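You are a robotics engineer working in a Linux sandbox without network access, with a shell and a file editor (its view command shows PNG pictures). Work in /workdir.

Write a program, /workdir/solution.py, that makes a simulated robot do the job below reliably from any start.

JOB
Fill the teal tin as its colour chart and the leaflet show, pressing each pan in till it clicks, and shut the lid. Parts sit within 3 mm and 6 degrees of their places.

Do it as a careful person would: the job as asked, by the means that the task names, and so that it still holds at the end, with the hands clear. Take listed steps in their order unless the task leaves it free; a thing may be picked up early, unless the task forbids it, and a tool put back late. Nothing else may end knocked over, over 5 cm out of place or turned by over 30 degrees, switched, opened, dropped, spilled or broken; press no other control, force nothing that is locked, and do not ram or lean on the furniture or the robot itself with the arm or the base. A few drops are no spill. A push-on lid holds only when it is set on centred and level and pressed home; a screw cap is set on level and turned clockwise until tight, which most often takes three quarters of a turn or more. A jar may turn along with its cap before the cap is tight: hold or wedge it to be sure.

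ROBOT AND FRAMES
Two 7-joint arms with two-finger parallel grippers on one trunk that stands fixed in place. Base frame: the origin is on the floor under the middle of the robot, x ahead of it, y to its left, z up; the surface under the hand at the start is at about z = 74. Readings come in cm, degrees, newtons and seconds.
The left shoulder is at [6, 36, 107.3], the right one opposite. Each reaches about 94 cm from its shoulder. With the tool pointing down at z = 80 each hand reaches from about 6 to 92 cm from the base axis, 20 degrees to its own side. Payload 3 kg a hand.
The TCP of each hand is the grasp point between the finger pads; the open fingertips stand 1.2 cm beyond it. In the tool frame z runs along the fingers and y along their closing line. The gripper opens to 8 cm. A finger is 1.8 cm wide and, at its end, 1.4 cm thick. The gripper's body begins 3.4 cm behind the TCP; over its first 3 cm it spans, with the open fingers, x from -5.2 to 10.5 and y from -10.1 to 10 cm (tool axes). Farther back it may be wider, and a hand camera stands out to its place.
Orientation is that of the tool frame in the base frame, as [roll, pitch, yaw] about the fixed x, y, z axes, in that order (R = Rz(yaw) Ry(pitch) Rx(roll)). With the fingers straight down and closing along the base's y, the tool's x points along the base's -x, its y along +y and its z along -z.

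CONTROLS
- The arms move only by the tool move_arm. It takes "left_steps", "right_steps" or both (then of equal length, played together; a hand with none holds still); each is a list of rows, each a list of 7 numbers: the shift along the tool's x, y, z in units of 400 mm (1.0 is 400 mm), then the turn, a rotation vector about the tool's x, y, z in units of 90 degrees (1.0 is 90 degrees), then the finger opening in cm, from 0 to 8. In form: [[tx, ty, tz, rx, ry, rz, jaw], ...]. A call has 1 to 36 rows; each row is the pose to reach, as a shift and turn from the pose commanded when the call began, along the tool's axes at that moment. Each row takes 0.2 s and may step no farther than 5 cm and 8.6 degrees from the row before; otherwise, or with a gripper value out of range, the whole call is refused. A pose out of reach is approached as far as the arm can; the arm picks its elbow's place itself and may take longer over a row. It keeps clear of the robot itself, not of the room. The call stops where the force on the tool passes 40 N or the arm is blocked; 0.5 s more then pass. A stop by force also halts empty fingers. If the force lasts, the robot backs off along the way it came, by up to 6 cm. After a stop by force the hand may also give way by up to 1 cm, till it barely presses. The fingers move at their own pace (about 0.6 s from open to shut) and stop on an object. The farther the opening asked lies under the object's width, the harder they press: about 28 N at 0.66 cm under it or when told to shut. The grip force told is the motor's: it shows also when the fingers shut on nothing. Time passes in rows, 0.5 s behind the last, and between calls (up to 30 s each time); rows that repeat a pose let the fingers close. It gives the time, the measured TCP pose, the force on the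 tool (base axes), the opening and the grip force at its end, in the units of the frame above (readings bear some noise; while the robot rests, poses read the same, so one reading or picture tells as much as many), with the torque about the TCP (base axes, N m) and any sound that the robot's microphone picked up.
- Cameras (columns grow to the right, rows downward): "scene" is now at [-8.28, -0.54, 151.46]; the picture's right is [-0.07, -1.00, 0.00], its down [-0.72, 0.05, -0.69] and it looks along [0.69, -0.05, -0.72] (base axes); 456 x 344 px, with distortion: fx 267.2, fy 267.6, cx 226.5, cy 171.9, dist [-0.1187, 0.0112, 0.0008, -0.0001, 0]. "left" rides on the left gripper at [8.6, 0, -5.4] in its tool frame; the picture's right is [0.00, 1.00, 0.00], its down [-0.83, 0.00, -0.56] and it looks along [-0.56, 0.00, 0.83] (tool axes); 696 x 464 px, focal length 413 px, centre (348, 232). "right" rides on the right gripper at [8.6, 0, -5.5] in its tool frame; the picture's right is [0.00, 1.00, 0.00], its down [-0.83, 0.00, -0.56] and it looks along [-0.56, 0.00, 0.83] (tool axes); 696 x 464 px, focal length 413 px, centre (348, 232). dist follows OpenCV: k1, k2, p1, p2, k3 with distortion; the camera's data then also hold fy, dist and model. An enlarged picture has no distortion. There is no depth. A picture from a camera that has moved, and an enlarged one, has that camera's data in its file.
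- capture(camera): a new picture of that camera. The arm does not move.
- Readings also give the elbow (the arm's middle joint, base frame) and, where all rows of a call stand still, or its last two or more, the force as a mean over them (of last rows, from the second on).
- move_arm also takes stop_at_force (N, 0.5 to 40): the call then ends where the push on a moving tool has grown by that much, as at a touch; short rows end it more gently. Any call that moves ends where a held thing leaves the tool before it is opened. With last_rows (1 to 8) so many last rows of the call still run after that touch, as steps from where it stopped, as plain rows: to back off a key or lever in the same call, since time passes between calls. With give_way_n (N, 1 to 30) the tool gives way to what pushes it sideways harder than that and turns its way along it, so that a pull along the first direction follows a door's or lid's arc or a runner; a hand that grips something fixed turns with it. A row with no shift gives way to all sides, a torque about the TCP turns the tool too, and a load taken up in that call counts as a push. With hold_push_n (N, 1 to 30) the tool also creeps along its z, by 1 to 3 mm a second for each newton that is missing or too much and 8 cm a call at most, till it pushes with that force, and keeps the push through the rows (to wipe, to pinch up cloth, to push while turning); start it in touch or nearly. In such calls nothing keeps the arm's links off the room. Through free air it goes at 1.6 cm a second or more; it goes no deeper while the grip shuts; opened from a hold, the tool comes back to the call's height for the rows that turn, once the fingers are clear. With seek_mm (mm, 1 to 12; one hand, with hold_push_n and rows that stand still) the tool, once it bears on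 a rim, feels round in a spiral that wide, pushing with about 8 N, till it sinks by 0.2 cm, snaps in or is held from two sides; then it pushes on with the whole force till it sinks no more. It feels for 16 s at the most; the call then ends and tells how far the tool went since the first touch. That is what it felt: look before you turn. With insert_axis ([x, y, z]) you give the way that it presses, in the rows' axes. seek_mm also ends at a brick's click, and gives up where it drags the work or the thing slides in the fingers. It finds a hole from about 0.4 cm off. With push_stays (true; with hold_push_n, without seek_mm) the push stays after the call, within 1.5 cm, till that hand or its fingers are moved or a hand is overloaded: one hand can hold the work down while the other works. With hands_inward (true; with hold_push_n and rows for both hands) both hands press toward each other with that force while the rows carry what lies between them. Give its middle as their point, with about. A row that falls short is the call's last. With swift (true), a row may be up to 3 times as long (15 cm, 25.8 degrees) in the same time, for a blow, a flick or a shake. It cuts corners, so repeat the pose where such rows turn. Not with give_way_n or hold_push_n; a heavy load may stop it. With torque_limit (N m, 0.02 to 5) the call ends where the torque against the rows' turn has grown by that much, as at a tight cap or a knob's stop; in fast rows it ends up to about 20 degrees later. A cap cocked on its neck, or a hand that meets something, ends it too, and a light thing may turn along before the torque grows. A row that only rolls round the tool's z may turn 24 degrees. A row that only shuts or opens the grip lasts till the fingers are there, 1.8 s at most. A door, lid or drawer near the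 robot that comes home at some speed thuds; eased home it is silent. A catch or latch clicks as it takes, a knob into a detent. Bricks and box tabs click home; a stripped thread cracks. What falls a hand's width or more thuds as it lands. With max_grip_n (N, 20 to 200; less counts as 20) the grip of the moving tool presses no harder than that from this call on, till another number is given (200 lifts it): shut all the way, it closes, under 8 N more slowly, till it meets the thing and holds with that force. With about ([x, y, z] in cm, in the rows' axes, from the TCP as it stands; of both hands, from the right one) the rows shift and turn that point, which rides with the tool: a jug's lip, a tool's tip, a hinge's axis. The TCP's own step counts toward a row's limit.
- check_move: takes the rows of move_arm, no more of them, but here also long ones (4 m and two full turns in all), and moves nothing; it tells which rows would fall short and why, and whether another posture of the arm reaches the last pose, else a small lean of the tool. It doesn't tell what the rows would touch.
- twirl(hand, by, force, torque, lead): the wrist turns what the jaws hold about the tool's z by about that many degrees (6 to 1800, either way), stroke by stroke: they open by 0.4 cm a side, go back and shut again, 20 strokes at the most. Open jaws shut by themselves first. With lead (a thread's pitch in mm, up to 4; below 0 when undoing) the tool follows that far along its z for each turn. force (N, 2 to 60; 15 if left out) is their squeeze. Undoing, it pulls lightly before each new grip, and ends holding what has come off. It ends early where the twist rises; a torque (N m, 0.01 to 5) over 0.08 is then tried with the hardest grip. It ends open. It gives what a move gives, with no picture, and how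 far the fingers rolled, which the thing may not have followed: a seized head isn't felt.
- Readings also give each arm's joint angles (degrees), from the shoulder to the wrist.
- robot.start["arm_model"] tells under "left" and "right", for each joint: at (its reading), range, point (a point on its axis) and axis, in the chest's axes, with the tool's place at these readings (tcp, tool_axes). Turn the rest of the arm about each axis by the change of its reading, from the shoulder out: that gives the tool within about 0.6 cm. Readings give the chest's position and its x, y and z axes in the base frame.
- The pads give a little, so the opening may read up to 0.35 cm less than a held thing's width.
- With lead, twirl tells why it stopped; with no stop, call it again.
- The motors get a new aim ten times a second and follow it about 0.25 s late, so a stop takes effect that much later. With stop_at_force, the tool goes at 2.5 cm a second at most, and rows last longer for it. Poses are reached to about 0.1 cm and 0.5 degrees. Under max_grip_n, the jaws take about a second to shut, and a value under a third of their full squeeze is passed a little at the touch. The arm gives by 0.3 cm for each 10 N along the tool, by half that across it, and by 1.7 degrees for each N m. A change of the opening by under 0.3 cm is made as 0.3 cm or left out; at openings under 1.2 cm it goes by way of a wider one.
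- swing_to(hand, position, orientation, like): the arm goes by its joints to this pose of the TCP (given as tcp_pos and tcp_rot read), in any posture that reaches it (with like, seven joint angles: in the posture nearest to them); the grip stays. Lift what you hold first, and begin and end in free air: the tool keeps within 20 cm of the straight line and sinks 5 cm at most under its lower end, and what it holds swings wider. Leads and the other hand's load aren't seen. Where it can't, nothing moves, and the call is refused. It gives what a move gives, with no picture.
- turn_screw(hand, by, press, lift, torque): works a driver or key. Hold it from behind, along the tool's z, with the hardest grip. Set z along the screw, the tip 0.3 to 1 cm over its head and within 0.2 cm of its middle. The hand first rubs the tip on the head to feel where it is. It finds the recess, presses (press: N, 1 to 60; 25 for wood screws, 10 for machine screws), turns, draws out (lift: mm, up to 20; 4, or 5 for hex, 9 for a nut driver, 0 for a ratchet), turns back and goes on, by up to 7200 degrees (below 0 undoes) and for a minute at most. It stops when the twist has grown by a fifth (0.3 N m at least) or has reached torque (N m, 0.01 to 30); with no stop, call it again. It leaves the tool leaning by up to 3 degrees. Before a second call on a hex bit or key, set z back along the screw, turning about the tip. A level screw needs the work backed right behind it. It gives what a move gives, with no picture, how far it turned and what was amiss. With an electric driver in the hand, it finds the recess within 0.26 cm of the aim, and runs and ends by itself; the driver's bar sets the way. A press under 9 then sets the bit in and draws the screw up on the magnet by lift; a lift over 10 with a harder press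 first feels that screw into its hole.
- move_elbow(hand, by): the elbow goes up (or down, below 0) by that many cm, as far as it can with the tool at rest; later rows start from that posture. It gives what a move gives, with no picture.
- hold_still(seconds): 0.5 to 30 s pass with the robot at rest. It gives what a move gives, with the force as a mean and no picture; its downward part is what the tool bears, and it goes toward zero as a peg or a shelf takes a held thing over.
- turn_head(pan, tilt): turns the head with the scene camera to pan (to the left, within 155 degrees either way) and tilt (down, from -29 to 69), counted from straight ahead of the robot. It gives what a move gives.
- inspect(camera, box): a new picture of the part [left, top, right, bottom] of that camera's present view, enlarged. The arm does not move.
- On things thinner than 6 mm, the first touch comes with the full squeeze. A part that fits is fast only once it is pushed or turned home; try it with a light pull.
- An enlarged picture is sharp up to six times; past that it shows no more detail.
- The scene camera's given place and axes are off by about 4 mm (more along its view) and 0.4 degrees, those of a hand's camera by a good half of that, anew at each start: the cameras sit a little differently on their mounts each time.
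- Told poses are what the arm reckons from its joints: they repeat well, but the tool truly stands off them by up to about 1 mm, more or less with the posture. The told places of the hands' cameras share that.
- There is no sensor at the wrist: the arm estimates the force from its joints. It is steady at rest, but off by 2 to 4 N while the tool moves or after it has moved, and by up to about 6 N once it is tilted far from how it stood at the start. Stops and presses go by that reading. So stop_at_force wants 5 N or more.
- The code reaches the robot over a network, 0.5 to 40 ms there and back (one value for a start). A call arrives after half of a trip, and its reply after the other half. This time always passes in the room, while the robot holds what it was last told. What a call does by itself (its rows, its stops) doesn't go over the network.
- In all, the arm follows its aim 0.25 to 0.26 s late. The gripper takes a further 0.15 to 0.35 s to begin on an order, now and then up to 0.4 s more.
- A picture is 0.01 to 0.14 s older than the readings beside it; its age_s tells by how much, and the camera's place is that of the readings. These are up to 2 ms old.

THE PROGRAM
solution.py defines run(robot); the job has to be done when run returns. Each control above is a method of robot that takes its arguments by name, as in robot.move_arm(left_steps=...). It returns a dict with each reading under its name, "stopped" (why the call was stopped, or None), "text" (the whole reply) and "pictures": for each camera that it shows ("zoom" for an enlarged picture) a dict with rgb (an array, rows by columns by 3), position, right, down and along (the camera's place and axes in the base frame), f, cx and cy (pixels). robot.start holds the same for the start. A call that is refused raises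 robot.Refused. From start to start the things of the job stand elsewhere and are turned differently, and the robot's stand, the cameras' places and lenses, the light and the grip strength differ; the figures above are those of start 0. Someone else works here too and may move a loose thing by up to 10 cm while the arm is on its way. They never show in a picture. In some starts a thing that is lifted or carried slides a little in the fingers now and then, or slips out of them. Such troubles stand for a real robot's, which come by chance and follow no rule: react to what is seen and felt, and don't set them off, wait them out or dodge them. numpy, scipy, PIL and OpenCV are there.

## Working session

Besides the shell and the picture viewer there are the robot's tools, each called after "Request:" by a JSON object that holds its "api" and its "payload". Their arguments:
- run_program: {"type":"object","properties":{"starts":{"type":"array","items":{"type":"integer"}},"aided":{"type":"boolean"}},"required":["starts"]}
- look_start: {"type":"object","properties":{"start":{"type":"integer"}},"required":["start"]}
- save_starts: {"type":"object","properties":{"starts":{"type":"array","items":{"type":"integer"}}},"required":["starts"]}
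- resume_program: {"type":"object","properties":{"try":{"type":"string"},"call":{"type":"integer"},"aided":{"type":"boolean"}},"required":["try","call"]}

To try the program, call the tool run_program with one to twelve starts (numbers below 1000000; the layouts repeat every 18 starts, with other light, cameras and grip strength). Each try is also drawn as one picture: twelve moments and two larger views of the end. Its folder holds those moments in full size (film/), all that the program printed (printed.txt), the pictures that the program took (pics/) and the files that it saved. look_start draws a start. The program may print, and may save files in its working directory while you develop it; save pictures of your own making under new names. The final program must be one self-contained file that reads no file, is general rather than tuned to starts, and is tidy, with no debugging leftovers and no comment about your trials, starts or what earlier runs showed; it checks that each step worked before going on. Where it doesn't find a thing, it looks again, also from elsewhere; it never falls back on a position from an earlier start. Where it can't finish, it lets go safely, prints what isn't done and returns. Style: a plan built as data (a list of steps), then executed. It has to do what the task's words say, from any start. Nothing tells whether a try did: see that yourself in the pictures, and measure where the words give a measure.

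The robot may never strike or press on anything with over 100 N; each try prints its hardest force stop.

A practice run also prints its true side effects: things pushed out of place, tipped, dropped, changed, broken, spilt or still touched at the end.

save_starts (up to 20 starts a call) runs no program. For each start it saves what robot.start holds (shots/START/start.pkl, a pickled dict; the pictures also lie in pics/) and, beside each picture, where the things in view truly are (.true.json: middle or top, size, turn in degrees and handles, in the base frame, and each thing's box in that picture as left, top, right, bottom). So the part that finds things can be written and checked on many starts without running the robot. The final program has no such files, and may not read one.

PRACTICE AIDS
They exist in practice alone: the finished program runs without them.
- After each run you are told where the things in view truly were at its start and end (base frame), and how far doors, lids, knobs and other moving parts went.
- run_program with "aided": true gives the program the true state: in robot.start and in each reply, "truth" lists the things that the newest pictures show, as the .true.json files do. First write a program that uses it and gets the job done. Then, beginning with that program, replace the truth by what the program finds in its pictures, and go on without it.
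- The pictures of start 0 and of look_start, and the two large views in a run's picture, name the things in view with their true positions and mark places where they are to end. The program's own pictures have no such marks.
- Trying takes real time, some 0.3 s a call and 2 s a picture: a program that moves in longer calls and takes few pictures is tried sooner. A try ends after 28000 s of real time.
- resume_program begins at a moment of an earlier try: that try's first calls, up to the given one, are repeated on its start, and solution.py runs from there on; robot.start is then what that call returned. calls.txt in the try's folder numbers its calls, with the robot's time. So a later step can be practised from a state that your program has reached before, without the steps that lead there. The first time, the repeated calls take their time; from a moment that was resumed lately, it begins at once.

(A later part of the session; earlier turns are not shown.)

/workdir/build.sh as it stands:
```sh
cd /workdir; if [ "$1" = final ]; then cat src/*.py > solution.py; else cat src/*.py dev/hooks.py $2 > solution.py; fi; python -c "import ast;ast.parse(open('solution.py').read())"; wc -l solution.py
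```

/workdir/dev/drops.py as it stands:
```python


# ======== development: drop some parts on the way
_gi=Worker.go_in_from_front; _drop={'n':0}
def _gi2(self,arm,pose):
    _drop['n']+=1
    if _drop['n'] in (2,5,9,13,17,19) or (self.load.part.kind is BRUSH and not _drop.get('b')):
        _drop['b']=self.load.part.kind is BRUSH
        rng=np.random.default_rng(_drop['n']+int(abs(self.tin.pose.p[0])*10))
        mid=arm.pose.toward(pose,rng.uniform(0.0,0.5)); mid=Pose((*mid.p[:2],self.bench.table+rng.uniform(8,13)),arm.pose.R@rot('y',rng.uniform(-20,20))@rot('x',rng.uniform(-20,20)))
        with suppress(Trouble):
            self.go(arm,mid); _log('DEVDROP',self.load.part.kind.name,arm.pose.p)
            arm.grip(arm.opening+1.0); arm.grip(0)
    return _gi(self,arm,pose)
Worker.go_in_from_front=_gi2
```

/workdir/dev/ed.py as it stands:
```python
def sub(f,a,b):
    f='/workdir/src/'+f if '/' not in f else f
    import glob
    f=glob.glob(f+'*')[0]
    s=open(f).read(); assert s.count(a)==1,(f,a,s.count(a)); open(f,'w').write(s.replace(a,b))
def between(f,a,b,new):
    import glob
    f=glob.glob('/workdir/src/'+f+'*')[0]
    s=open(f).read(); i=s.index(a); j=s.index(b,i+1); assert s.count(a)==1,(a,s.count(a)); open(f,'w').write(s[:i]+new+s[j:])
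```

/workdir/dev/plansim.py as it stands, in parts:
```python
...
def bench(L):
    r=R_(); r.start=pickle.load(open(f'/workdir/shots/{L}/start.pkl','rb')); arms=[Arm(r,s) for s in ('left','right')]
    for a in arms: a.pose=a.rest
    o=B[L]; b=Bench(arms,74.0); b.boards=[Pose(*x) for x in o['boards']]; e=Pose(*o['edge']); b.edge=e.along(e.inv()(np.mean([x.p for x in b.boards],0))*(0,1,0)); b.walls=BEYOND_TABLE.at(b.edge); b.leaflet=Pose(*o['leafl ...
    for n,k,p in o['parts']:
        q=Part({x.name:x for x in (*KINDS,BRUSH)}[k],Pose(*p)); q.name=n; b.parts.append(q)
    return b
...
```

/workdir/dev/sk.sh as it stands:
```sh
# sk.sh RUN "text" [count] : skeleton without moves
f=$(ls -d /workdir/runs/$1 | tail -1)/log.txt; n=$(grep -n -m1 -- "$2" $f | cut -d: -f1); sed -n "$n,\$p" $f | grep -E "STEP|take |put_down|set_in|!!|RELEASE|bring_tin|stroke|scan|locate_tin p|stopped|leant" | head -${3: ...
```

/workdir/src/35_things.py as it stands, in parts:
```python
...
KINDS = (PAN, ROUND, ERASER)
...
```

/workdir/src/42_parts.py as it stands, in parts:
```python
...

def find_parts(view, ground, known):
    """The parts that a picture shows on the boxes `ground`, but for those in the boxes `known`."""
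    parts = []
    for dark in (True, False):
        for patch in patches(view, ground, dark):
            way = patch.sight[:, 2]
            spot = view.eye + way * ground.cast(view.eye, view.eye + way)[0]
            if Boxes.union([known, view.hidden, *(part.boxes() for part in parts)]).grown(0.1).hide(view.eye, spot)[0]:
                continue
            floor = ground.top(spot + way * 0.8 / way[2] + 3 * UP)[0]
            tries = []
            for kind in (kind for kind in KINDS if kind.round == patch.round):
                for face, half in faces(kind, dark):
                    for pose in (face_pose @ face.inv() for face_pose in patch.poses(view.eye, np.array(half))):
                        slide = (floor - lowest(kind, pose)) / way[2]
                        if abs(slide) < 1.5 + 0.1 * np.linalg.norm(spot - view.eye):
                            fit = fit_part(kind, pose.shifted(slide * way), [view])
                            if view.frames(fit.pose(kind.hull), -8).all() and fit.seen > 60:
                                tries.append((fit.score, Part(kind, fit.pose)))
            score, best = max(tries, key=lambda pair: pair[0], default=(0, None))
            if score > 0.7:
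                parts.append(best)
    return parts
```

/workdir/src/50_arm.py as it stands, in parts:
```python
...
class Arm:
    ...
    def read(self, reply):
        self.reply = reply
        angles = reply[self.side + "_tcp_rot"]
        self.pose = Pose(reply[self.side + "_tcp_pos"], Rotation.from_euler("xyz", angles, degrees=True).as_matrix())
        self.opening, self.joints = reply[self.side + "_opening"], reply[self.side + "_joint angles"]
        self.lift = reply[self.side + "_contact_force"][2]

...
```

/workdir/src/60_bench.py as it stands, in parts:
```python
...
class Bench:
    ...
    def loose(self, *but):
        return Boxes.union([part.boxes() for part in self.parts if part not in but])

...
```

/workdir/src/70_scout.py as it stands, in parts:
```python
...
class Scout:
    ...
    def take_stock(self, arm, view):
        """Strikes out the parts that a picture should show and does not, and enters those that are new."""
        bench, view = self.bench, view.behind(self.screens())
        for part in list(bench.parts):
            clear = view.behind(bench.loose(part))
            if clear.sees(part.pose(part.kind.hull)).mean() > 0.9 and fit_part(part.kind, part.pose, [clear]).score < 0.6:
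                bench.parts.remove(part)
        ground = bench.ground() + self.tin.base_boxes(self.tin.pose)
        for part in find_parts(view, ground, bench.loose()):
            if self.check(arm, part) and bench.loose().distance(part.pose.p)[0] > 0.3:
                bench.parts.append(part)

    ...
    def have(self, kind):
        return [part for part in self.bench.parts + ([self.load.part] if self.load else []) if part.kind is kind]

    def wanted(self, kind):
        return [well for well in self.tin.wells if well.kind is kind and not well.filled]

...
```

View /tmp/c8_c.png

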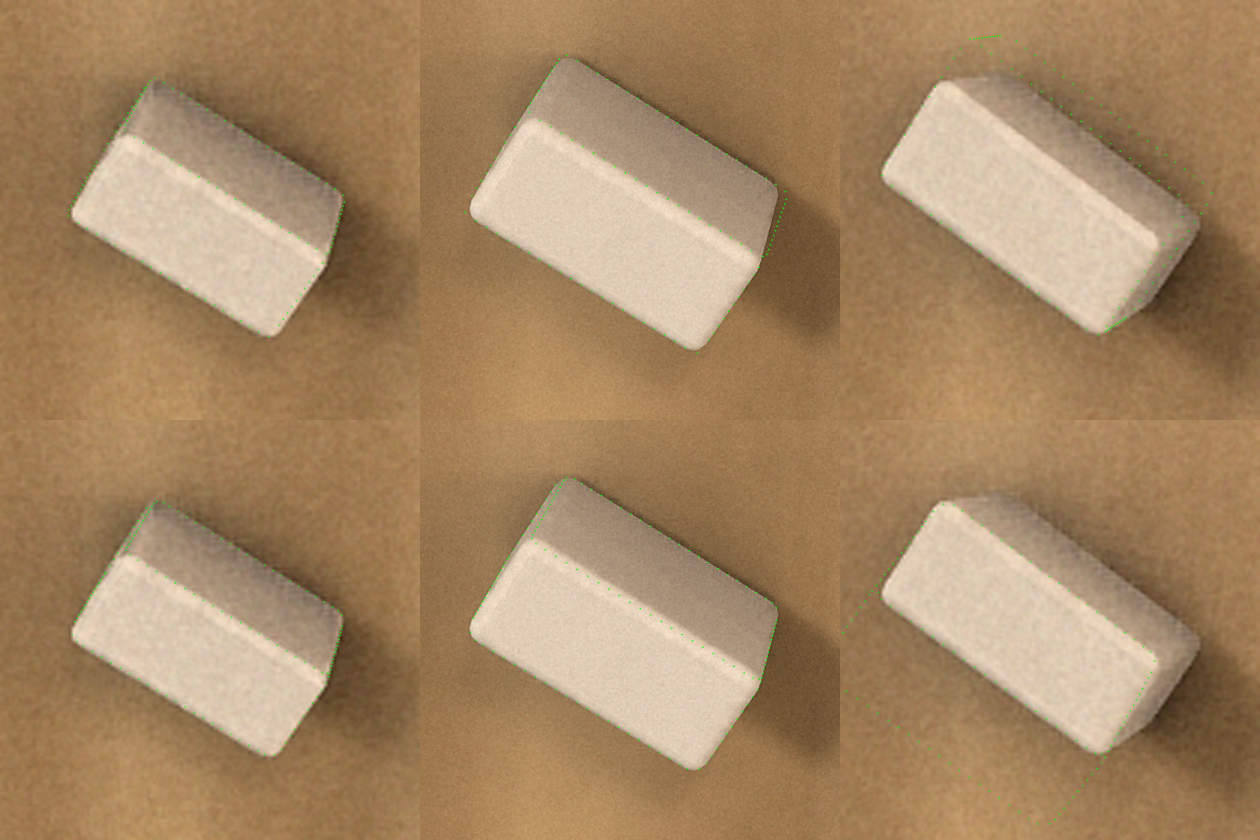

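```bash
cd /workdir && python - <<'E'
exec(open('dev/ed.py').read())
sub('42','''def find_parts(view, ground, known):
    """The parts that a picture shows on the boxes `ground`, but for those in the boxes `known`."""
    parts = []
    for dark in (True, False):
''','''def find_parts(view, ground, known, missing):
    """The parts that a picture shows on the boxes `ground`, but for those in the boxes `known`.

    White faces look much alike, so they are only taken for a kind that is missing.
    """
    parts = []
    for dark, kinds in ((True, KINDS), (False, missing)):
''')
sub('42','for kind in (kind for kind in KINDS if kind.round == patch.round):','for kind in (kind for kind in kinds if kind.round == patch.round):')
sub('70','''        for part in find_parts(view, ground, bench.loose()):
''','''        missing = [kind for kind in KINDS if len(self.have(kind)) < len(self.wanted(kind))]
        for part in find_parts(view, ground, bench.loose(), missing):
''')
E
sh build.sh dev dev/drops.py; cat src/60_bench.py
```

```text
2363 solution.py
# ---------------------------------------------------------------- what is known, and what can be done with it

HOVER = 3.5
CARRY = 2.5
SCATTER = 0.3
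Grasp = namedtuple("Grasp", "arm hold jaw")
SQUARE = [(0, 0)]
ASKEW = list(itertools.product((0, -18, 18), (0, -10, 10)))[1:]
FAR_ASKEW = list(itertools.product((0, -18, 18, -33, 33), (0, -12, 12, -24, 24)))[1:]


@contextmanager
def supposing(thing, pose):
    """For planning: as if the thing were at that pose."""
    before, thing.pose = thing.pose, pose
    try:
        yield
    finally:
        thing.pose = before


def upright_rank(kind, R):
    """How a part let go in this attitude comes to lie: 0 as it should, 1 on a side, 2 upside down, 3 in doubt."""
    if kind is BRUSH:
        return 0
    lean = abs(R[2]) / kind.half
    lean = (np.linalg.norm(lean[:2]), lean[2]) if kind.round else lean
    second, first = np.argsort(lean)[-2:]
    if lean[first] < 1.25 * lean[second]:
        return 3
    return 1 if first < len(lean) - 1 else 2 * int(R[2, 2] < 0 and kind is not ERASER)


def steadied(part):
    """The turn about a round part's axis that makes its y level."""
    return turned(rot("z", heading(UP @ part.pose.R) if part.kind.round and part.pose.tilt > 3 else 0))


def fine_holds(part):
    """Tool poses on a part, in its frame, with which it can go straight into the tin."""
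    kind = part.kind
    if kind is BRUSH:
        holds = [turned(rot("z", roll)) @ kind.grip.along((slide, 0, 0)) @ turned(rot("z", flip))
                 for roll in (0, -7, 7, -14, 14, -20, 20) for slide in (0, -1.2, 1.2, -3.5, 3.5, -6) for flip in (0, 180)]
    else:
        holds = [turned(rot("z", spin)) @ kind.grip.shifted(higher * UP)
                 for higher in (0, 0.25, 0.45, 0.6) for spin in range(0, 360, 15 if kind.round else 180)]
    return steadied(part) @ Pose.stack(holds)


def deep_holds(part, skews, any_way=False):
    """Tool poses on a part, in its frame, that take it firmly at some slant; askew, it turns as the fingers shut.

    The fingers close across its width or length, so that it can be turned upright; `any_way` adds its height.
    """
    axes, holds = (part.pose @ steadied(part)).R, []
    lines = [rot("z", spin)[:, 0] for spin in range(0, 360, 30 if part.kind.round else 90)] + [UP, -UP] * any_way
    for across in np.array(lines) @ axes.T if part.kind is not BRUSH else ():
        down = unit(across[2] * across - UP)
        for yaw, roll in skews if abs(across[2]) < 0.55 else ():
            R = rot("z", yaw) @ np.column_stack([np.cross(across, down), across, down]) @ rot("x", roll)
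            holds += [Pose(part.pose.p, R @ rot("y", -pitch)).along((0, 0, -back)) for pitch in (0, 12, 23, -12, -24, -34, -43)
                      for back in (0.8, 1.15, 1.35 + 0.015 * abs(pitch), *[1.65] * any_way)]
    return part.pose.inv() @ Pose.stack(holds)


def width_in(kind, hold):
    """How wide a part is between the fingers."""
    return np.ptp(hold.R[..., 1] @ kind.hull.T, axis=-1)


def clamped(kind, held, opening):
    """How a part comes to sit once the fingers have shut on it: centred, and flat unless the opening speaks against."""
    line = held.R[1]
    if kind.round and abs(line[2]) < 0.7:
        flat = held.R @ (line * (1, 1, 0))
    else:
        flat = held.R[:, abs(line).argmax()] * np.sign(line[abs(line).argmax()])
    ways = [Pose(held.p * (1, 0, 1), R) for R in (turn_onto(flat, np.array([0.0, 1.0, 0.0])) @ held.R, held.R)]
    return ways[int(opening > width_in(kind, ways[0].inv()))]


def aligned(kind, held, attitude, pose):
    """The tool pose nearest to an attitude that puts the part `held` (in the tool's frame) at a pose."""
    fix = turn_onto(attitude @ held.R[:, 2], pose.R[:, 2])
    if not kind.round:
        fix = rot("z", wrap(pose.yaw - heading(fix @ attitude @ held.R[:, 0]), 180)) @ fix
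    return Pose(pose.p - fix @ attitude @ held.p, fix @ attitude)


def landings(kind, held, limit):
    """Tool poses that set a held part down on the origin so that it lies better than rank `limit`, the best first."""
    flat = turn_onto(DOWN @ held.R[:, 2], UP if kind is not BRUSH else DOWN @ held.R[:, 2] * (1, 1, 0)) @ DOWN
    found, floor = [], Boxes.spans((-40, 40, -40, 40, -5, 0))
    for R in [flat] + [tool(0, pitch) for pitch in range(-47, 26, 6)] * (kind is not BRUSH):
        lying, rank = turned(R @ held.R), upright_rank(kind, R @ held.R)
        if rank < limit:
            pose = lying.shifted(UP * (0.12 - lowest(kind, lying))) @ held.inv()
            hand = PALM.grown(0.5) + fingers(width_in(kind, held.inv()) + 1.0)
            if slant(pose) < 50 and hand.at(pose).clearance(floor) > 0.1:
                found.append((100 * rank + lying.gap(squared(lying, kind.half))[1], pose))
    return sorted(found, key=lambda landing: landing[0])[:3]


class Bench:
    """The table and the things on it, as last seen."""

    def __init__(self, arms, table):
        self.arms, self.table = arms, table
        self.boards, self.parts = [], []
        self.edge = self.leaflet = None
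        self.rests = self.walls = Boxes()
        self.tin = Tin()

    # --- room

    def board_boxes(self):
        board = Boxes.spans((-BOARD_HALF[0], BOARD_HALF[0], -BOARD_HALF[1], BOARD_HALF[1], -BOARD_HEIGHT, 0))
        return Boxes.union([board.at(Pose((*b.p[:2], self.table + BOARD_HEIGHT), b.R)) for b in self.boards])

    def ground(self):
        return Boxes.spans((10, 200, -150, 150, self.table - 4, self.table)) + self.board_boxes()

    def fixtures(self):
        """The leaflet and the brush's rests."""
        if not self.leaflet:
            return self.rests
        half, height = LEAFLET_SIZE[0] / 2, LEAFLET_SIZE[1]
        sheet = Boxes.spans((0, 6, -half, half, 0, height)).at(turned(LEAFLET_LEAN))
        return self.rests + (sheet + Boxes.spans((0, 25, -half, half, 0, 2))).grown(1.5).at(self.leaflet)

    def loose(self, *but):
        return Boxes.union([part.boxes() for part in self.parts if part not in but])

    def things(self, *but):
        """All that stands on the table; before the tin is found, the room that it may take."""
        tin = self.tin.boxes() if self.tin.pose else Boxes.spans((30, 120, -80, 80, self.table, self.table + 17))
        return (Boxes() if self.tin in but else tin) + self.fixtures() + self.loose(*but)

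    def obstacles(self, *but):
        return self.ground() + self.walls + self.things(*but)

    # --- looking

    def viewpoint(self, targets, distance, turn=0.0, facing=None, arms=None):
        """The arm and pose from which the targets are best seen, looking `turn` degrees off the arm's own way."""
        point, obstacles, options = targets.mean(0), self.obstacles(), []
        screens = self.tin.lid_boxes(self.tin.pose) if self.tin.pose else Boxes()
        for arm, off, tilt in itertools.product(arms or self.arms, range(-180, 180, 20), (5, 20, 32, 44)):
            R = tool(heading(point - arm.shoulder) + off, tilt - LENS_SLANT)
            eye = point - distance * R @ LENS.R[:, 2]
            pose = Pose(eye - R @ LENS.p, R)
            if arm.reaches(pose, 1.0):
                cost = abs(wrap(off - turn)) + abs(tilt - 22) + 300 * screens.hide(eye, targets).mean()
                cost += 1.5 * np.linalg.norm(point - arm.shoulder) + 10 * arm.parked
                cost += 0 if facing is None else 4 * max(0, angle_between(facing, eye - point) - 45)
                options.append((cost, arm, pose))
        for _, arm, pose in sorted(options, key=lambda option: option[0]):
            if arm.room(Pose.stack([pose, pose.along((0, 0, 2))]), WIDE, obstacles, -1).min() > 0.9:
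                return arm, pose
        raise Trouble("no hand can look there")

    # --- taking and setting down

    def grasps(self, part, holds, arms, *ignoring, margin=0.0):
        """Those of the holds that these arms can take, each with its cost, the best first."""
        obstacles, found = self.obstacles(part, *ignoring), []
        holds = holds[slant(part.pose @ holds) < 50]
        for arm, play in itertools.product(arms, (1.3, 0.7)):
            keep, gap = np.arange(len(holds.p)), np.ones(len(holds.p))
            poses, jaws = part.pose @ holds, width_in(part.kind, holds) + play
            for back, up in ((0, 0), (1.7, 0), (HOVER, 0), (0, CARRY)):
                way = poses[keep].along((0, 0, -back)).shifted(up * UP)
                gap[keep] = np.minimum(gap[keep], arm.room(way, jaws[keep], obstacles, 0.5 + 2 * margin))
                keep = keep[(gap[keep] > 0.12 + margin) & (jaws[keep] < WIDE)]
            keep = keep[arm.headroom(poses[keep].along((0, 0, -8)), obstacles) > 0.6]
            cost = 0.1 * slant(poses) + 0.03 * np.maximum(0, abs(arm.posture(poses)[1]) - 90) - 4 * np.minimum(gap, 0.7)
            cost += 7 * np.linalg.norm(holds.p, axis=1) - play + 0.05 * np.linalg.norm(part.pose.p - arm.pose.p)
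            cost += 2.5 * sum((holds.R * hold.R).sum((1, 2)) > 2.97 for hold in part.tried)
            found += [(cost[i], Grasp(arm, holds[i], jaws[i])) for i in keep]
        return sorted(found, key=lambda option: option[0])

    def entry(self, arm, well, held, spare=0.5, near=None):
        """The lowest tool pose, turned about as `near` is, at which the arm can let a part go into its well; or None."""
        tin, kind, options = self.tin, well.kind, []
        for yaw in range(-180, 180, 15 if kind is ROUND else 180 if kind is PAN else 90):
            attitude = tool(tin.pose.yaw + 90 + yaw)
            pose = aligned(kind, held, attitude, tin.pose @ well.seat)
            upright = np.trace(pose.R.T @ attitude) > (2.6 if kind is BRUSH else 2.9)
            if upright and arm.reaches(pose, spare) and (not near or pose.gap(near)[1] < 12):
                options.append((abs(yaw) + 0.5 * abs(arm.posture(pose)[1]), pose))
        jaw, lifts = width_in(kind, held.inv()) + 0.3, np.arange(*well.let_go, 0.02)
        for _, pose in sorted(options, key=lambda option: option[0]):
            poses = Pose.stack([pose.shifted(lift * UP) for lift in (*lifts, 3.0)])
            around = tin.lid_boxes(tin.pose) + self.fixtures() + self.ground()
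            clear = np.nonzero(fingers(jaw).clearances(poses, tin.base_boxes(tin.pose), 0.2)[:-1] > 0.11)[0]
            if len(clear) and arm.room(poses[[clear[0], -1]], jaw + 0.3, around, spare).min() > 0.1:
                return poses[clear[0]]
        return None

    def nearest_first(self, arms):
        return sorted(arms, key=lambda arm: np.linalg.norm(arm.pose.p - self.tin.pose.p))

    def setters(self, well, spare=0.5):
        """The arms that can fill a well."""
        holds = fine_holds(Part(well.kind, well.seat))
        holds = [holds[i] for i in range(2 if well.kind is BRUSH else 1)]
        return self.nearest_first(arm for arm in self.arms if any(self.entry(arm, well, h.inv(), spare) for h in holds))

    def fine_grasp(self, part, well, margin=0.0):
        """The best way to take an upright part, such that it can go straight into the well if one is given; or None."""
        grasps = self.grasps(part, fine_holds(part), self.setters(well) if well else self.arms, margin=margin)
        return next((g for _, g in grasps if not well or self.entry(g.arm, well, g.hold.inv())), None)

    def spots(self, part, shun):
        """Free, flat places on the table and the boards, away from the part `shun`; those on the way to the tin first."""
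        reach = np.linalg.norm(part.kind.half) + 0.6
        grid = self.edge(np.array([(x, y, 0) for x in np.arange(6.0, 36, 2) for y in np.arange(-44.0, 45, 2)]))
        grid[:, 2] = self.table + 3
        ground = self.ground()
        levels = np.array([ground.top(grid + reach * rot("z", a)[:, 0]) for a in range(0, 360, 45)])
        grid[:, 2] = levels[0]
        free = self.things(part).distance(grid + 0.8 * UP)
        way = np.linalg.norm(grid - part.pose.p, axis=1) + 0.7 * np.linalg.norm(grid - self.tin.pose.p, axis=1)
        fit = (np.ptp(levels, axis=0) < 0.1) & (free > reach + 2.0)
        if shun:
            fit &= np.linalg.norm(grid - shun.pose.p, axis=1) > 14
        return grid[fit][np.argsort((way - 3 * np.minimum(free, 7))[fit])]

    def landing(self, arm, part, held, limit, well=None, shun=None):
        """A tool pose at which the arm sets a part down, lying better than rank `limit`, or None.

        Up to a limit of 2, a part that ends upright must be fit to be taken from there into the well.
        """
        kind, obstacles, spots = part.kind, self.obstacles(part), self.spots(part, shun)
        jaw, yaws = width_in(kind, held.inv()) + 1.0, (0, -30, 30, -60, 60, -90, 90, -125, 125)
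        for (badness, local), spot in itertools.product(landings(kind, held, limit), spots[:300:2]):
            poses = Pose.stack([level(*spot, heading(spot - arm.shoulder) + yaw) for yaw in yaws]) @ local
            room = np.min([arm.room(poses.shifted(z * UP), jaw, obstacles) for z in (0, HOVER, 9, 15)], 0)
            for pose in (poses[i] for i in np.nonzero(room > 0.08)[0]):
                with supposing(part, at_rest(kind, pose @ held, spot[2] + SCATTER)):
                    if badness >= 100 or limit > 2 or self.fine_grasp(part, well, SCATTER):
                        return pose
        return None

    def next_grasp(self, part, well=None, shun=None):
        """How to take a part: so that it can go into the well, else to set it down better or away from `shun`."""
        rank = min(upright_rank(part.kind, part.pose.R), 2)
        fine = rank == 0 and well and self.fine_grasp(part, well)
        if fine:
            return fine
        for skews in (SQUARE, ASKEW):
            holds = fine_holds(part) if part.kind is BRUSH else deep_holds(part, skews)
            options = ((cost + 0.3 * badness, grasp) for cost, grasp in self.grasps(part, holds, self.arms)
                       for badness, _ in landings(part.kind, grasp.hold.inv(), max(rank, 1))[:1])
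            for _, grasp in sorted(itertools.islice(options, 120), key=lambda option: option[0])[:6]:
                if self.landing(grasp.arm, part, grasp.hold.inv(), max(rank, 1), well, shun):
                    return grasp
        return None

    def any_grasp(self, part):
        """Some hold on a part that lies awkwardly, to carry it to a free place however it may lie there; or None."""
        for skews in (SQUARE, ASKEW, FAR_ASKEW):
            for _, grasp in self.grasps(part, deep_holds(part, skews, any_way=True), self.arms)[:12]:
                if self.landing(grasp.arm, part, grasp.hold.inv(), 4):
                    return grasp
        return None

    def can_take(self, part, *ignoring):
        """Whether any hand gets round the part."""
        def holds():
            yield fine_holds(part)
            yield from (deep_holds(part, skews) for skews in (SQUARE, ASKEW))

        return any(self.grasps(part, these, self.arms, *ignoring) for these in holds())

    def blocker(self, part):
        """A neighbour that keeps the hands from a part, or None."""
        if self.can_take(part):
            return None
        near = sorted((p for p in self.parts if p is not part and p.pose.gap(part.pose)[0] < 14),
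                      key=lambda p: p.pose.gap(part.pose)[0])
        for others in (*itertools.combinations(near, 1), *itertools.combinations(near[:5], 2), near):
            if self.can_take(part, *others):
                for other in others:
                    if self.can_take(other):
                        return other
        return None

    # --- the lid and the tin

    def lid_push(self, leans=(0, 8, 15, 22, 28), spare=0.5):
        """An arm and the poses along which its shut fingers push the lid nearly home from behind, or None."""
        tin, obstacles = self.tin, self.ground() + self.fixtures() + self.loose()
        angles, back = np.linspace(tin.angle, Tin.AJAR, 31), tin.pose.R[:, 1]
        lids = Pose.stack([tin.lid(tin.pose, angle) for angle in angles])
        over = np.clip((95 - angles) / 25, 0, 1)[:, None]
        for most, x, arm, flip in itertools.product(leans, (0, 4, -4, 8, -8), self.nearest_first(self.arms), (90, -90)):
            points = lids((x, -Tin.HALF[1], Tin.LID_DEPTH) + over * (0, 1.6, 0)) + 0.95 * back + (1.4 * over - 0.2) * UP
            axis = np.cross(points[0] - arm.shoulder, UP)
            path = [Pose(point, rot(axis, most * np.clip((angle - 40) / 70, 0, 1)) @ tool(tin.pose.yaw + flip))
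                    for point, angle in zip(points, angles)]
            behind = path[0].shifted(1.8 * back - 0.3 * UP)
            path = [behind.shifted(4 * UP), behind, *path]
            poses = Pose.stack(path)
            if arm.reaches(poses, spare).all() and arm.room(poses, 0.0, obstacles, spare).min() > 0.5:
                if all(arm.headroom(poses[[i + 1]], tin.lid_boxes(tin.pose, angles[i]))[0] > 0.4 for i in range(0, 31, 3)):
                    return arm, path
        return None

    def workable(self, spare, parts):
        """Whether the wells, the lid and these parts are within the hands' reach."""
        if not all(self.setters(well, spare) for well in self.tin.wells if not well.filled):
            return False
        return bool(self.lid_push((22,), spare)) and all(self.can_take(part, *self.parts) for part in parts)

    def tin_shift(self, parts):
        """The least shift that makes the tin workable: a grasp on its wall and the pose to drag it to; or None."""
        tin, start, (x, y) = self.tin, self.tin.pose, Tin.HALF - Tin.WALL / 2
        places = [(-x, 0, 90), (x, 0, 90), (0, -y, 0), (-6, -y, 0), (6, -y, 0)]
        holds = [Pose((u, v, TIP + 0.1), tool(yaw + flip)) for u, v, yaw in places for flip in (0, 180)]
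        others = self.loose() + self.fixtures() + self.board_boxes()
        grasps = [Grasp(arm, hold, 1.3) for hold, arm in itertools.product(holds, self.arms)
                  if arm.room(start @ Pose.stack([hold, hold.shifted(HOVER * UP)]), 1.4,
                              others + tin.lid_boxes(start)).min() > 0.2]
        body = tin.boxes().at(start.inv())
        least = min(0.5, tin.boxes().clearance(others) - 0.05)
        shifts = itertools.product(np.arange(-6, 22, 1.5), np.arange(-6, 7, 2.0), range(-28, 29, 7))
        for back, aside, turn in sorted(shifts, key=lambda s: math.hypot(s[0], s[1], 0.25 * s[2])):
            goal = Pose(start.p + self.edge.R @ (-back, aside, 0), rot("z", turn) @ start.R)
            way = Pose.stack([start.toward(goal, share) for share in np.linspace(0, 1, 7)])
            if self.edge.inv()(goal(rectangle(0, 0, x, y)))[:, 0].min() < 3 or body.clearances(way, others).min() < least:
                continue
            with supposing(tin, goal):
                for grasp in grasps if self.workable(1.2, parts) else ():
                    if grasp.arm.room(way @ grasp.hold, 1.4, others).min() > 0.2:
                        return grasp, goal
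        return None
```

Request:
{"api": "run_program", "payload": {"starts": [4,8,72,73,74,75]}}

```text
start 4: the program ran to its end; ended at 855 s after 740 calls; force stops 0; side effects: none; picture: runs/025_start4/film.png
truly, at the start (base frame, cm): teal tin middle [62.3, -4.2, 74.8], turned -89.0 degrees; white eraser middle [60.0, -35.7, 75.4], turned -7.0 degrees; travel brush middle [70.6, -30.5, 76.2], turned -90.0 degrees; large green pan middle [52.3, 20.3, 75.4], turned -167.0 degrees; large red pan middle [66.1, 20.9, 75.4], turned -53.0 degrees; large grey pan middle [69.3, 13.3, 75.4], turned 2.0 degrees; large blue pan middle [61.6, 28.7, 75.4], turned -169.0 degrees; large yellow pan middle [51.5, 8.5, 74.8], turned 53.0 degrees; large brown pan middle [61.1, 14.5, 75.4], turned -4.0 degrees; large pink pan middle [71.0, 26.1, 75.4], turned 18.0 degrees; large black pan middle [65.4, 14.3, 75.4], turned 180.0 degrees; large teal pan middle [58.0, 19.7, 75.4], turned -124.0 degrees; large purple pan middle [51.0, -22.7, 75.4], turned 32.0 degrees; large beige pan middle [54.9, -34.8, 75.4], turned 55.0 degrees; large orange pan middle [53.5, -39.9, 75.4], turned 5.0 degrees; round gold pan middle [64.1, -30.0, 75.4], turned 155.0 degrees
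truly, at the end (base frame, cm): teal tin middle [62.7, -4.2, 74.8], turned -89.0 degrees; white eraser middle [59.3, -12.7, 75.1], turned -89.0 degrees; travel brush middle [62.7, -4.3, 75.5], turned -89.0 degrees; large green pan middle [59.1, 2.2, 75.1], turned -89.0 degrees; large red pan middle [66.2, -0.4, 75.1], turned 91.0 degrees; large grey pan middle [59.3, -5.9, 75.1], turned -89.0 degrees; large blue pan middle [66.3, -8.5, 75.1], turned -89.0 degrees; large yellow pan middle [66.1, 5.0, 75.1], turned 91.0 degrees; large brown pan middle [59.2, -3.2, 75.1], turned -88.0 degrees; large pink pan middle [66.2, -3.1, 75.1], turned 91.0 degrees; large black pan middle [59.3, -8.6, 75.1], turned 91.0 degrees; large teal pan middle [59.1, 4.9, 75.1], turned -89.0 degrees; large purple pan middle [66.3, -5.8, 75.1], turned 91.0 degrees; large beige pan middle [59.2, -0.5, 75.1], turned 92.0 degrees; large orange pan middle [66.1, 2.3, 75.1], turned -89.0 degrees; round gold pan middle [66.4, -12.7, 75.1], turned -157.0 degrees
set in the back row, pan 2: the pan has slipped from the fingers
set in the back row, pan 4: the pan has slipped from the fingers
set in the front row, pan 1: the pan has slipped from the fingers
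set in the round pan: the round pan has slipped from the fingers
set in the round pan: the round pan is not where it was
set in the brush: the brush has slipped from the fingers
set in the brush: the brush is not where it was
The tin is filled and shut.
calls 740 real 523 s

start 8: the program ran to its end; ended at 1020 s after 791 calls; force stops 0; side effects: travel brush is still touched; picture: runs/025_start8/film.png
truly, at the start (base frame, cm): teal tin middle [67.3, -5.5, 74.8], turned -90.0 degrees; white eraser middle [67.8, -40.8, 75.3], turned 13.0 degrees; travel brush middle [75.6, -30.5, 76.2], turned -90.0 degrees; large green pan middle [55.3, 28.1, 75.4], turned 47.0 degrees; large red pan middle [60.8, 20.3, 75.4], turned -100.0 degrees; large grey pan middle [56.3, 8.6, 75.2], turned 25.0 degrees; large blue pan middle [61.0, 25.5, 75.4], turned -60.0 degrees; large yellow pan middle [68.2, 27.3, 75.4], turned -144.0 degrees; large brown pan middle [66.6, 14.8, 75.4], turned 81.0 degrees; large pink pan middle [73.5, 19.2, 75.4], turned -119.0 degrees; large black pan middle [59.0, 15.7, 75.4], turned 102.0 degrees; large teal pan middle [72.0, 12.4, 75.4], turned 113.0 degrees; large purple pan middle [57.4, -30.6, 75.4], turned 167.0 degrees; large beige pan middle [70.8, -20.1, 75.3], turned -111.0 degrees; large orange pan middle [60.6, -39.3, 75.4], turned 98.0 degrees; round gold pan middle [69.5, -29.5, 75.4], turned -7.0 degrees
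truly, at the end (base frame, cm): teal tin middle [68.0, -5.6, 74.8], turned -90.0 degrees; white eraser middle [64.6, -14.1, 75.1], turned -90.0 degrees; travel brush middle [67.2, -6.0, 97.4], turned 26.0 degrees; large green pan middle [64.5, 0.9, 75.1], turned 90.0 degrees; large red pan middle [71.5, -1.8, 75.1], turned -90.0 degrees; large grey pan middle [64.5, -7.2, 75.1], turned 90.0 degrees; large blue pan middle [71.5, -9.9, 75.1], turned 90.0 degrees; large yellow pan middle [71.5, 3.6, 75.1], turned -90.0 degrees; large brown pan middle [64.5, -4.5, 75.1], turned -90.0 degrees; large pink pan middle [71.5, -4.5, 75.1], turned 91.0 degrees; large black pan middle [64.5, -9.9, 75.1], turned 90.0 degrees; large teal pan middle [64.5, 3.6, 75.1], turned -90.0 degrees; large purple pan middle [71.5, -7.2, 75.1], turned 90.0 degrees; large beige pan middle [64.5, -1.8, 75.1], turned 91.0 degrees; large orange pan middle [71.5, 0.9, 75.1], turned 90.0 degrees; round gold pan middle [71.5, -14.1, 75.1], turned 8.0 degrees
set in the back row, pan 2: the pan has slipped from the fingers
set in the back row, pan 4: the pan has slipped from the fingers
set in the front row, pan 1: the pan has slipped from the fingers
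set in the front row, pan 4: the pan has slipped from the fingers
set in the eraser: the eraser has slipped from the fingers
set in the round pan: the round pan has slipped from the fingers
set in the brush: the brush has slipped from the fingers
set in the brush: there is no place to put the brush down
set in the brush: there is no place to put the brush down
set in the brush: there is no place to put the brush down
set in the brush: there is no place to put the brush down
set in the brush: there is no place to put the brush down
set in the brush: there is no place to put the brush down
set in the brush: there is no place to put the brush down
set in the brush: there is no place to put the brush down
set in the brush: there is no place to put the brush down
clear the hands: there is no place to put the brush down
clear the hands: there is no place to put the brush down
clear the hands: there is no place to put the brush down
clear the hands: there is no place to put the brush down
clear the hands: there is no place to put the brush down
clear the hands: there is no place to put the brush down
clear the hands: there is no place to put the brush down
clear the hands: there is no place to put the brush down
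clear the hands: there is no place to put the brush down
clear the hands: there is no place to put the brush down
Not done: set in the brush; find the filled tin; lower the lid; press the lid shut
calls 791 real 618 s

start 72: the program ran to its end; ended at 958 s after 799 calls; force stops 0; side effects: none; picture: runs/025_start72/film.png
truly, at the start (base frame, cm): teal tin middle [66.1, -6.3, 74.8], turned -83.0 degrees; white eraser middle [61.5, -36.1, 75.4], turned 149.0 degrees; travel brush middle [75.6, -30.5, 76.2], turned -90.0 degrees; large green pan middle [58.2, 27.9, 75.4], turned -89.0 degrees; large red pan middle [55.9, 24.4, 75.4], turned -93.0 degrees; large grey pan middle [55.3, 13.9, 75.4], turned -136.0 degrees; large blue pan middle [55.5, 20.3, 75.4], turned -72.0 degrees; large yellow pan middle [68.6, 20.1, 75.4], turned 144.0 degrees; large brown pan middle [67.9, 26.3, 75.4], turned 121.0 degrees; large pink pan middle [62.7, 15.1, 75.4], turned -23.0 degrees; large black pan middle [76.4, 23.0, 75.4], turned -91.0 degrees; large teal pan middle [70.8, 11.4, 75.4], turned -77.0 degrees; large purple pan middle [69.5, -33.7, 75.4], turned -167.0 degrees; large beige pan middle [55.9, -29.0, 75.4], turned 6.0 degrees; large orange pan middle [65.7, -42.1, 75.1], turned 37.0 degrees; round gold pan middle [63.5, -21.9, 75.4], turned -114.0 degrees
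truly, at the end (base frame, cm): teal tin middle [66.5, -6.3, 74.8], turned -84.0 degrees; white eraser middle [63.9, -15.2, 75.1], turned 96.0 degrees; travel brush middle [66.4, -6.2, 75.5], turned -84.0 degrees; large green pan middle [62.3, -0.2, 75.1], turned -84.0 degrees; large red pan middle [69.5, -2.1, 75.1], turned 96.0 degrees; large grey pan middle [63.2, -8.3, 75.1], turned -84.0 degrees; large blue pan middle [70.4, -10.2, 75.1], turned -84.0 degrees; large yellow pan middle [68.9, 3.2, 75.1], turned -84.0 degrees; large brown pan middle [62.9, -5.6, 75.1], turned 96.0 degrees; large pink pan middle [69.8, -4.8, 75.1], turned 96.0 degrees; large black pan middle [63.5, -11.0, 75.1], turned -84.0 degrees; large teal pan middle [62.0, 2.5, 75.1], turned 96.0 degrees; large purple pan middle [70.1, -7.5, 75.1], turned 97.0 degrees; large beige pan middle [62.6, -2.9, 75.1], turned -84.0 degrees; large orange pan middle [69.2, 0.6, 75.1], turned 96.0 degrees; round gold pan middle [70.9, -14.4, 75.1], turned -133.0 degrees
set in the back row, pan 2: the pan has slipped from the fingers
set in the back row, pan 4: the pan has slipped from the fingers
set in the front row, pan 1: the pan has slipped from the fingers
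set in the front row, pan 4: the pan has slipped from the fingers
set in the eraser: the eraser has slipped from the fingers
set in the round pan: the round pan has slipped from the fingers
set in the round pan: the round pan has slipped from the fingers
set in the brush: the brush has slipped from the fingers
set in the brush: the brush has not dropped into its place
The tin is filled and shut.
calls 799 real 582 s

start 73: the program ran to its end; ended at 1004 s after 834 calls; force stops 0; side effects: none; picture: runs/025_start73/film.png
truly, at the start (base frame, cm): teal tin middle [56.6, -0.7, 74.8], turned -92.0 degrees; white eraser middle [53.4, -29.1, 75.4], turned 47.0 degrees; travel brush middle [64.9, -25.9, 76.2], turned -95.0 degrees; large green pan middle [47.9, 33.7, 75.4], turned -113.0 degrees; large red pan middle [56.9, 21.5, 75.4], turned 165.0 degrees; large grey pan middle [48.7, 20.4, 75.4], turned -97.0 degrees; large blue pan middle [58.6, 32.2, 75.4], turned -92.0 degrees; large yellow pan middle [56.2, 27.3, 75.4], turned 65.0 degrees; large brown pan middle [56.9, 14.3, 75.1], turned 95.0 degrees; large pink pan middle [64.6, 29.3, 75.4], turned 61.0 degrees; large black pan middle [65.6, 24.5, 75.4], turned -97.0 degrees; large teal pan middle [47.1, 27.1, 75.4], turned -173.0 degrees; large purple pan middle [48.0, -29.1, 75.4], turned 19.0 degrees; large beige pan middle [47.7, -21.3, 75.4], turned 20.0 degrees; large orange pan middle [58.6, -34.5, 75.4], turned 16.0 degrees; round gold pan middle [59.8, -20.4, 75.4], turned 119.0 degrees
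truly, at the end (base frame, cm): teal tin middle [57.1, -0.8, 74.8], turned -91.0 degrees; white eraser middle [53.3, -9.2, 75.1], turned 88.0 degrees; travel brush middle [57.1, -0.7, 75.5], turned -91.0 degrees; large green pan middle [53.7, 5.8, 75.1], turned -91.0 degrees; large red pan middle [60.7, 2.9, 75.1], turned 89.0 degrees; large grey pan middle [53.5, -2.3, 75.1], turned -92.0 degrees; large blue pan middle [60.5, -5.2, 75.1], turned -91.0 degrees; large yellow pan middle [60.8, 8.3, 75.1], turned 89.0 degrees; large brown pan middle [53.6, 0.4, 75.1], turned -91.0 degrees; large pink pan middle [60.6, 0.2, 75.1], turned 88.0 degrees; large black pan middle [53.5, -5.0, 75.1], turned -92.0 degrees; large teal pan middle [53.8, 8.5, 75.1], turned 88.0 degrees; large purple pan middle [60.5, -2.5, 75.1], turned -91.0 degrees; large beige pan middle [53.7, 3.1, 75.1], turned 88.0 degrees; large orange pan middle [60.7, 5.6, 75.1], turned -91.0 degrees; round gold pan middle [60.4, -9.4, 75.1], turned -93.0 degrees
set in the back row, pan 2: the pan has slipped from the fingers
set in the back row, pan 4: the pan has slipped from the fingers
set in the back row, pan 5: the pan is not where it was
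set in the front row, pan 1: the pan has slipped from the fingers
set in the front row, pan 4: the pan has slipped from the fingers
set in the eraser: the eraser has slipped from the fingers
set in the round pan: the round pan has slipped from the fingers
set in the brush: the brush has slipped from the fingers
The tin is filled and shut.
calls 834 real 601 s

start 74: the program ran to its end; ended at 1164 s after 792 calls; force stops 0; side effects: none; picture: runs/025_start74/film.png
truly, at the start (base frame, cm): teal tin middle [78.9, -17.7, 74.8], turned 163.0 degrees; white eraser middle [76.0, -51.2, 75.2], turned 37.0 degrees; travel brush middle [85.6, -40.5, 76.2], turned -90.0 degrees; large green pan middle [68.3, 16.1, 75.4], turned -86.0 degrees; large red pan middle [66.1, 9.9, 75.4], turned 174.0 degrees; large grey pan middle [84.2, -1.2, 75.2], turned 95.0 degrees; large blue pan middle [78.9, 18.9, 75.4], turned 16.0 degrees; large yellow pan middle [73.8, 19.3, 75.4], turned -163.0 degrees; large brown pan middle [76.3, 2.9, 75.4], turned -86.0 degrees; large pink pan middle [84.4, 19.9, 75.3], turned -118.0 degrees; large black pan middle [83.1, 8.0, 75.4], turned 152.0 degrees; large teal pan middle [80.3, 13.9, 75.4], turned -99.0 degrees; large purple pan middle [70.1, -45.9, 75.4], turned -127.0 degrees; large beige pan middle [81.1, -36.2, 75.4], turned 75.0 degrees; large orange pan middle [67.7, -51.4, 75.2], turned -145.0 degrees; round gold pan middle [70.6, -40.3, 75.4], turned -67.0 degrees
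truly, at the end (base frame, cm): teal tin middle [72.1, -15.4, 74.8], turned 170.0 degrees; white eraser middle [76.0, -51.2, 75.2], turned 37.0 degrees; travel brush middle [85.6, -40.5, 76.2], turned -90.0 degrees; large green pan middle [79.1, -13.0, 75.1], turned 170.0 degrees; large red pan middle [75.2, -19.5, 75.1], turned -10.0 degrees; large grey pan middle [87.6, -1.0, 75.2], turned 83.0 degrees; large blue pan middle [67.3, -18.1, 75.1], turned 170.0 degrees; large yellow pan middle [80.6, -20.4, 75.1], turned -10.0 degrees; large brown pan middle [73.8, -12.1, 75.1], turned -10.0 degrees; large pink pan middle [72.6, -19.0, 75.1], turned 170.0 degrees; large black pan middle [83.1, 8.1, 75.4], turned 152.0 degrees; large teal pan middle [81.8, -13.5, 75.1], turned 170.0 degrees; large purple pan middle [69.9, -18.5, 75.1], turned 169.0 degrees; large beige pan middle [76.4, -12.6, 75.1], turned -10.0 degrees; large orange pan middle [77.9, -19.9, 75.1], turned -10.0 degrees; round gold pan middle [70.6, -40.3, 75.4], turned -67.0 degrees
set in the back row, pan 2: the pan has slipped from the fingers
set in the back row, pan 4: the pan has slipped from the fingers
set in the front row, pan 1: the pan has slipped from the fingers
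set in the front row, pan 5: the pan has slipped from the fingers
set in the front row, pan 5: the pan has slipped from the fingers
set in the front row, pan 5: no hand gets at the part for the front row, pan 5
set in the front row, pan 5: no hand gets at the part for the front row, pan 5
set in the front row, pan 5: no hand gets at the part for the front row, pan 5
set in the front row, pan 5: no hand gets at the part for the front row, pan 5
set in the front row, pan 5: no hand gets at the part for the front row, pan 5
set in the front row, pan 5: no hand gets at the part for the front row, pan 5
set in the front row, pan 5: no hand gets at the part for the front row, pan 5
set in the front row, pan 5: no hand gets at the part for the front row, pan 5
Not done: set in the front row, pan 5; press in the front row, pan 5; set in the front row, pan 6; press in the front row, pan 6; set in the eraser; set in the round pan; press in the round pan; set in the brush; find the filled tin; lower the lid; press the lid shut
calls 792 real 624 s

start 75: the program ran to its end; ended at 1382 s after 1086 calls; force stops 0; side effects: none; picture: runs/025_start75/film.png
truly, at the start (base frame, cm): teal tin middle [64.2, -17.1, 74.8], turned 96.0 degrees; white eraser middle [58.8, -44.8, 75.4], turned 88.0 degrees; travel brush middle [70.6, -40.5, 76.2], turned -90.0 degrees; large green pan middle [53.0, 16.5, 75.4], turned 38.0 degrees; large red pan middle [62.3, -1.4, 75.2], turned -96.0 degrees; large grey pan middle [51.9, -2.3, 75.1], turned 37.0 degrees; large blue pan middle [63.2, 16.1, 75.4], turned -82.0 degrees; large yellow pan middle [55.0, 10.3, 75.4], turned 138.0 degrees; large brown pan middle [69.9, 3.1, 75.4], turned -137.0 degrees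; large pink pan middle [72.6, 21.6, 75.1], turned -94.0 degrees; large black pan middle [71.3, 9.6, 75.4], turned -87.0 degrees; large teal pan middle [69.6, -1.9, 75.1], turned -71.0 degrees; large purple pan middle [52.0, -32.9, 75.4], turned -172.0 degrees; large beige pan middle [66.8, -45.1, 75.4], turned 37.0 degrees; large orange pan middle [54.8, -51.8, 74.8], turned -86.0 degrees; round gold pan middle [59.8, -33.4, 75.4], turned 14.0 degrees
truly, at the end (base frame, cm): teal tin middle [64.8, -17.0, 74.8], turned 97.0 degrees; white eraser middle [67.3, -8.2, 75.1], turned 97.0 degrees; travel brush middle [86.4, -28.6, 74.5], turned -57.0 degrees; large green pan middle [69.0, -23.1, 75.1], turned 97.0 degrees; large red pan middle [61.8, -21.2, 75.1], turned -84.0 degrees; large grey pan middle [68.1, -15.0, 75.1], turned 97.0 degrees; large blue pan middle [60.8, -13.2, 75.1], turned 96.0 degrees; large yellow pan middle [62.4, -26.6, 75.1], turned -83.0 degrees; large brown pan middle [68.4, -17.7, 75.1], turned -83.0 degrees; large pink pan middle [61.5, -18.5, 75.1], turned -84.0 degrees; large black pan middle [67.8, -12.3, 75.1], turned 97.0 degrees; large teal pan middle [69.4, -25.7, 75.1], turned -83.0 degrees; large purple pan middle [61.1, -15.8, 75.1], turned -83.0 degrees; large beige pan middle [68.7, -20.4, 75.1], turned 97.0 degrees; large orange pan middle [62.1, -23.9, 75.1], turned -83.0 degrees; round gold pan middle [60.3, -9.0, 75.1], turned 101.0 degrees
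set in the back row, pan 2: the pan has slipped from the fingers
set in the back row, pan 4: the pan has slipped from the fingers
set in the back row, pan 4: the pan is not where it was
set in the front row, pan 1: the pan has slipped from the fingers
set in the front row, pan 1: the left hand was stopped in row 17 (left hand): the held thing left the tool
set in the front row, pan 4: the pan has slipped from the fingers
set in the front row, pan 4: the right hand was stopped in row 6 (right hand): the held thing left the tool
set in the front row, pan 6: the pan has slipped from the fingers
set in the eraser: the eraser has slipped from the fingers
set in the brush: the brush has slipped from the fingers
set in the brush: no hand gets at the part for the brush
set in the brush: no hand gets at the part for the brush
set in the brush: no hand gets at the part for the brush
set in the brush: no hand gets at the part for the brush
set in the brush: no hand gets at the part for the brush
set in the brush: no hand gets at the part for the brush
set in the brush: no hand gets at the part for the brush
set in the brush: no hand gets at the part for the brush
set in the brush: no hand gets at the part for the brush
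Not done: set in the brush; find the filled tin; lower the lid; press the lid shut
calls 1086 real 801 s
```

```bash
cd /workdir; sh dev/sk.sh '025_start74' 'STEP set in the front row, pan 4' 45 170; sh dev/sk.sh '025_start8' 'STEP set in the brush' 22 170
```

```text
c584 #### STEP set in the front row, pan 4
c584 take pan([76.43 3. 75.37] y-85.9 t0.0)[0.48 0.3 0.22] G(right ([-0. -0.17 0.78] y-90.0 t12.0) 3.5)
c592 put_down front row, pan 4
c595 RELEASE front row, pan 4 [5.44 -15.3 -0.07] yaw -49.0 tilt 0.1 held [-0. -0.01 0.77]
c598 take pan([71. 3.77 75.4 ] y-59.2 t0.0)[0.48 0.3 0.22] G(right ([0. 0. 1.2] y-90.0 t0.0) 3.5)
c605 set_in front row, pan 4 ([73.65 -12.19 77.22] y-99.8 t0.4)
c617 RELEASE front row, pan 4 [-0.01 0. 0.52] yaw 0.0 tilt 0.2 held [0.04 -0.01 1.16]
c621 #### STEP press in the front row, pan 4
c627 #### STEP set in the front row, pan 5
c627 take pan([84.45 -1.2 75.01] y95.7 t29.0)[0.57 0.6 0.66] G(right ([-0.36 0.66 1.85] y-6.7 t22.2) 5.3)
c634 !! take the pan has slipped from the fingers
c634 !! fill the pan has slipped from the fingers
c635 scan [83.57 -2.55 75. ] 0
c643 take pan([85.71 -1.14 75.05] y90.1 t33.5)[0.57 0.61 0.66] G(right ([-0.22 0.66 1.87] y-6.6 t20.4) 4.7)
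c649 !! take the pan has slipped from the fingers
c649 !! fill the pan has slipped from the fingers
c650 scan [85.09 -2.31 75. ] 0
c671 bring_tin_near pan([87.68 -1.01 75.1 ] y83.2 t37.0)[0.57 0.61 0.66]
c671 !! fill no hand gets at the part for the front row, pan 5
c677 locate_tin p677 ([72. -15.56 74.73] y170.0 t0.6) s0.97 n2388) d [-0. 0.02 0.03] 0.5
c686 bring_tin_near pan([87.68 -0.98 75.1 ] y83.2 t37.0)[0.57 0.61 0.66]
c686 !! fill no hand gets at the part for the front row, pan 5
c692 locate_tin p692 ([72.02 -15.57 74.74] y170.0 t0.6) s0.98 n2387) d [-0. 0. 0.04] 0.5
c701 bring_tin_near pan([87.67 -0.99 75.24] y83.1 t37.3)[0.57 0.61 0.66]
c701 !! fill no hand gets at the part for the front row, pan 5
c707 locate_tin p707 ([72.03 -15.56 74.77] y170.0 t0.6) s0.98 n2388) d [-0.01 -0. 0.06] 0.5
c716 bring_tin_near pan([87.66 -1. 75.13] y83.2 t37.1)[0.57 0.61 0.66]
c716 !! fill no hand gets at the part for the front row, pan 5
c722 locate_tin p722 ([72.04 -15.56 74.76] y170.0 t0.6) s0.98 n2389) d [-0. 0. 0.06] 0.5
c731 bring_tin_near pan([87.65 -1. 75.09] y82.9 t37.0)[0.57 0.61 0.66]
c731 !! fill no hand gets at the part for the front row, pan 5
c737 locate_tin p737 ([72.02 -15.55 74.74] y170.0 t0.6) s0.97 n2388) d [-0.01 0. 0.04] 0.5
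c754 bring_tin_near pan([87.66 -1.01 75.06] y82.9 t37.0)[0.57 0.61 0.66]
c754 !! fill no hand gets at the part for the front row, pan 5
c760 locate_tin p760 ([72.03 -15.57 74.75] y170.0 t0.6) s0.98 n2388) d [-0. 0.01 0.06] 0.5
c769 bring_tin_near pan([87.66 -0.99 75.04] y83.1 t37.3)[0.57 0.61 0.66]
c769 !! fill no hand gets at the part for the front row, pan 5
c775 locate_tin p775 ([72.04 -15.57 74.77] y170.0 t0.6) s0.98 n2388) d [-0. 0.01 0.08] 0.6
c784 bring_tin_near pan([87.66 -1. 75.05] y83.2 t37.0)[0.57 0.61 0.66]
c784 !! fill no hand gets at the part for the front row, pan 5
c790 locate_tin p790 ([72.02 -15.56 74.79] y170.0 t0.5) s0.97 n2387) d [-0.02 0.04 0.08] 0.5
c790 #### STEP clear the hands
c663 #### STEP set in the brush
c663 take brush([75.67 -30.4 76.21] y0.1 t90.0) G(right ([0. 0.9 0. ] y90.0 t90.0) 2.3)
c670 set_in brush ([67.91 -5.57 77.27] y-89.8 t2.9)
c676 !! set_in the brush has slipped from the fingers
c676 !! fill the brush has slipped from the fingers
c677 scan [67.92 -5.63 75.06] 0
c684 take brush([70.2 -23.16 75.25] y11.5 t90.0) G(right ([0. -0.9 0. ] y-90.0 t90.0) 2.3)
c692 put_down brush
c692 !! put_down there is no place to put the brush down
c692 !! fill there is no place to put the brush down
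c693 put_down brush
c693 !! put_down there is no place to put the brush down
c693 !! fill there is no place to put the brush down
c701 locate_tin p701 ([68.11 -5.58 74.8 ] y-89.8 t0.1) s0.99 n1578) d [-0.01 0. 0.05] 0.1
c701 put_down brush
c701 !! put_down there is no place to put the brush down
c701 !! fill there is no place to put the brush down
c707 locate_tin p707 ([68.09 -5.59 74.83] y-89.8 t0.0) s1.00 n1576) d [-0.02 0. 0.05] 0.1
c707 put_down brush
c707 !! put_down there is no place to put the brush down
c707 !! fill there is no place to put the brush down
c713 locate_tin p713 ([68.09 -5.57 74.81] y-89.8 t0.1) s1.00 n1574) d [-0.01 0.01 0.06] 0.1
```

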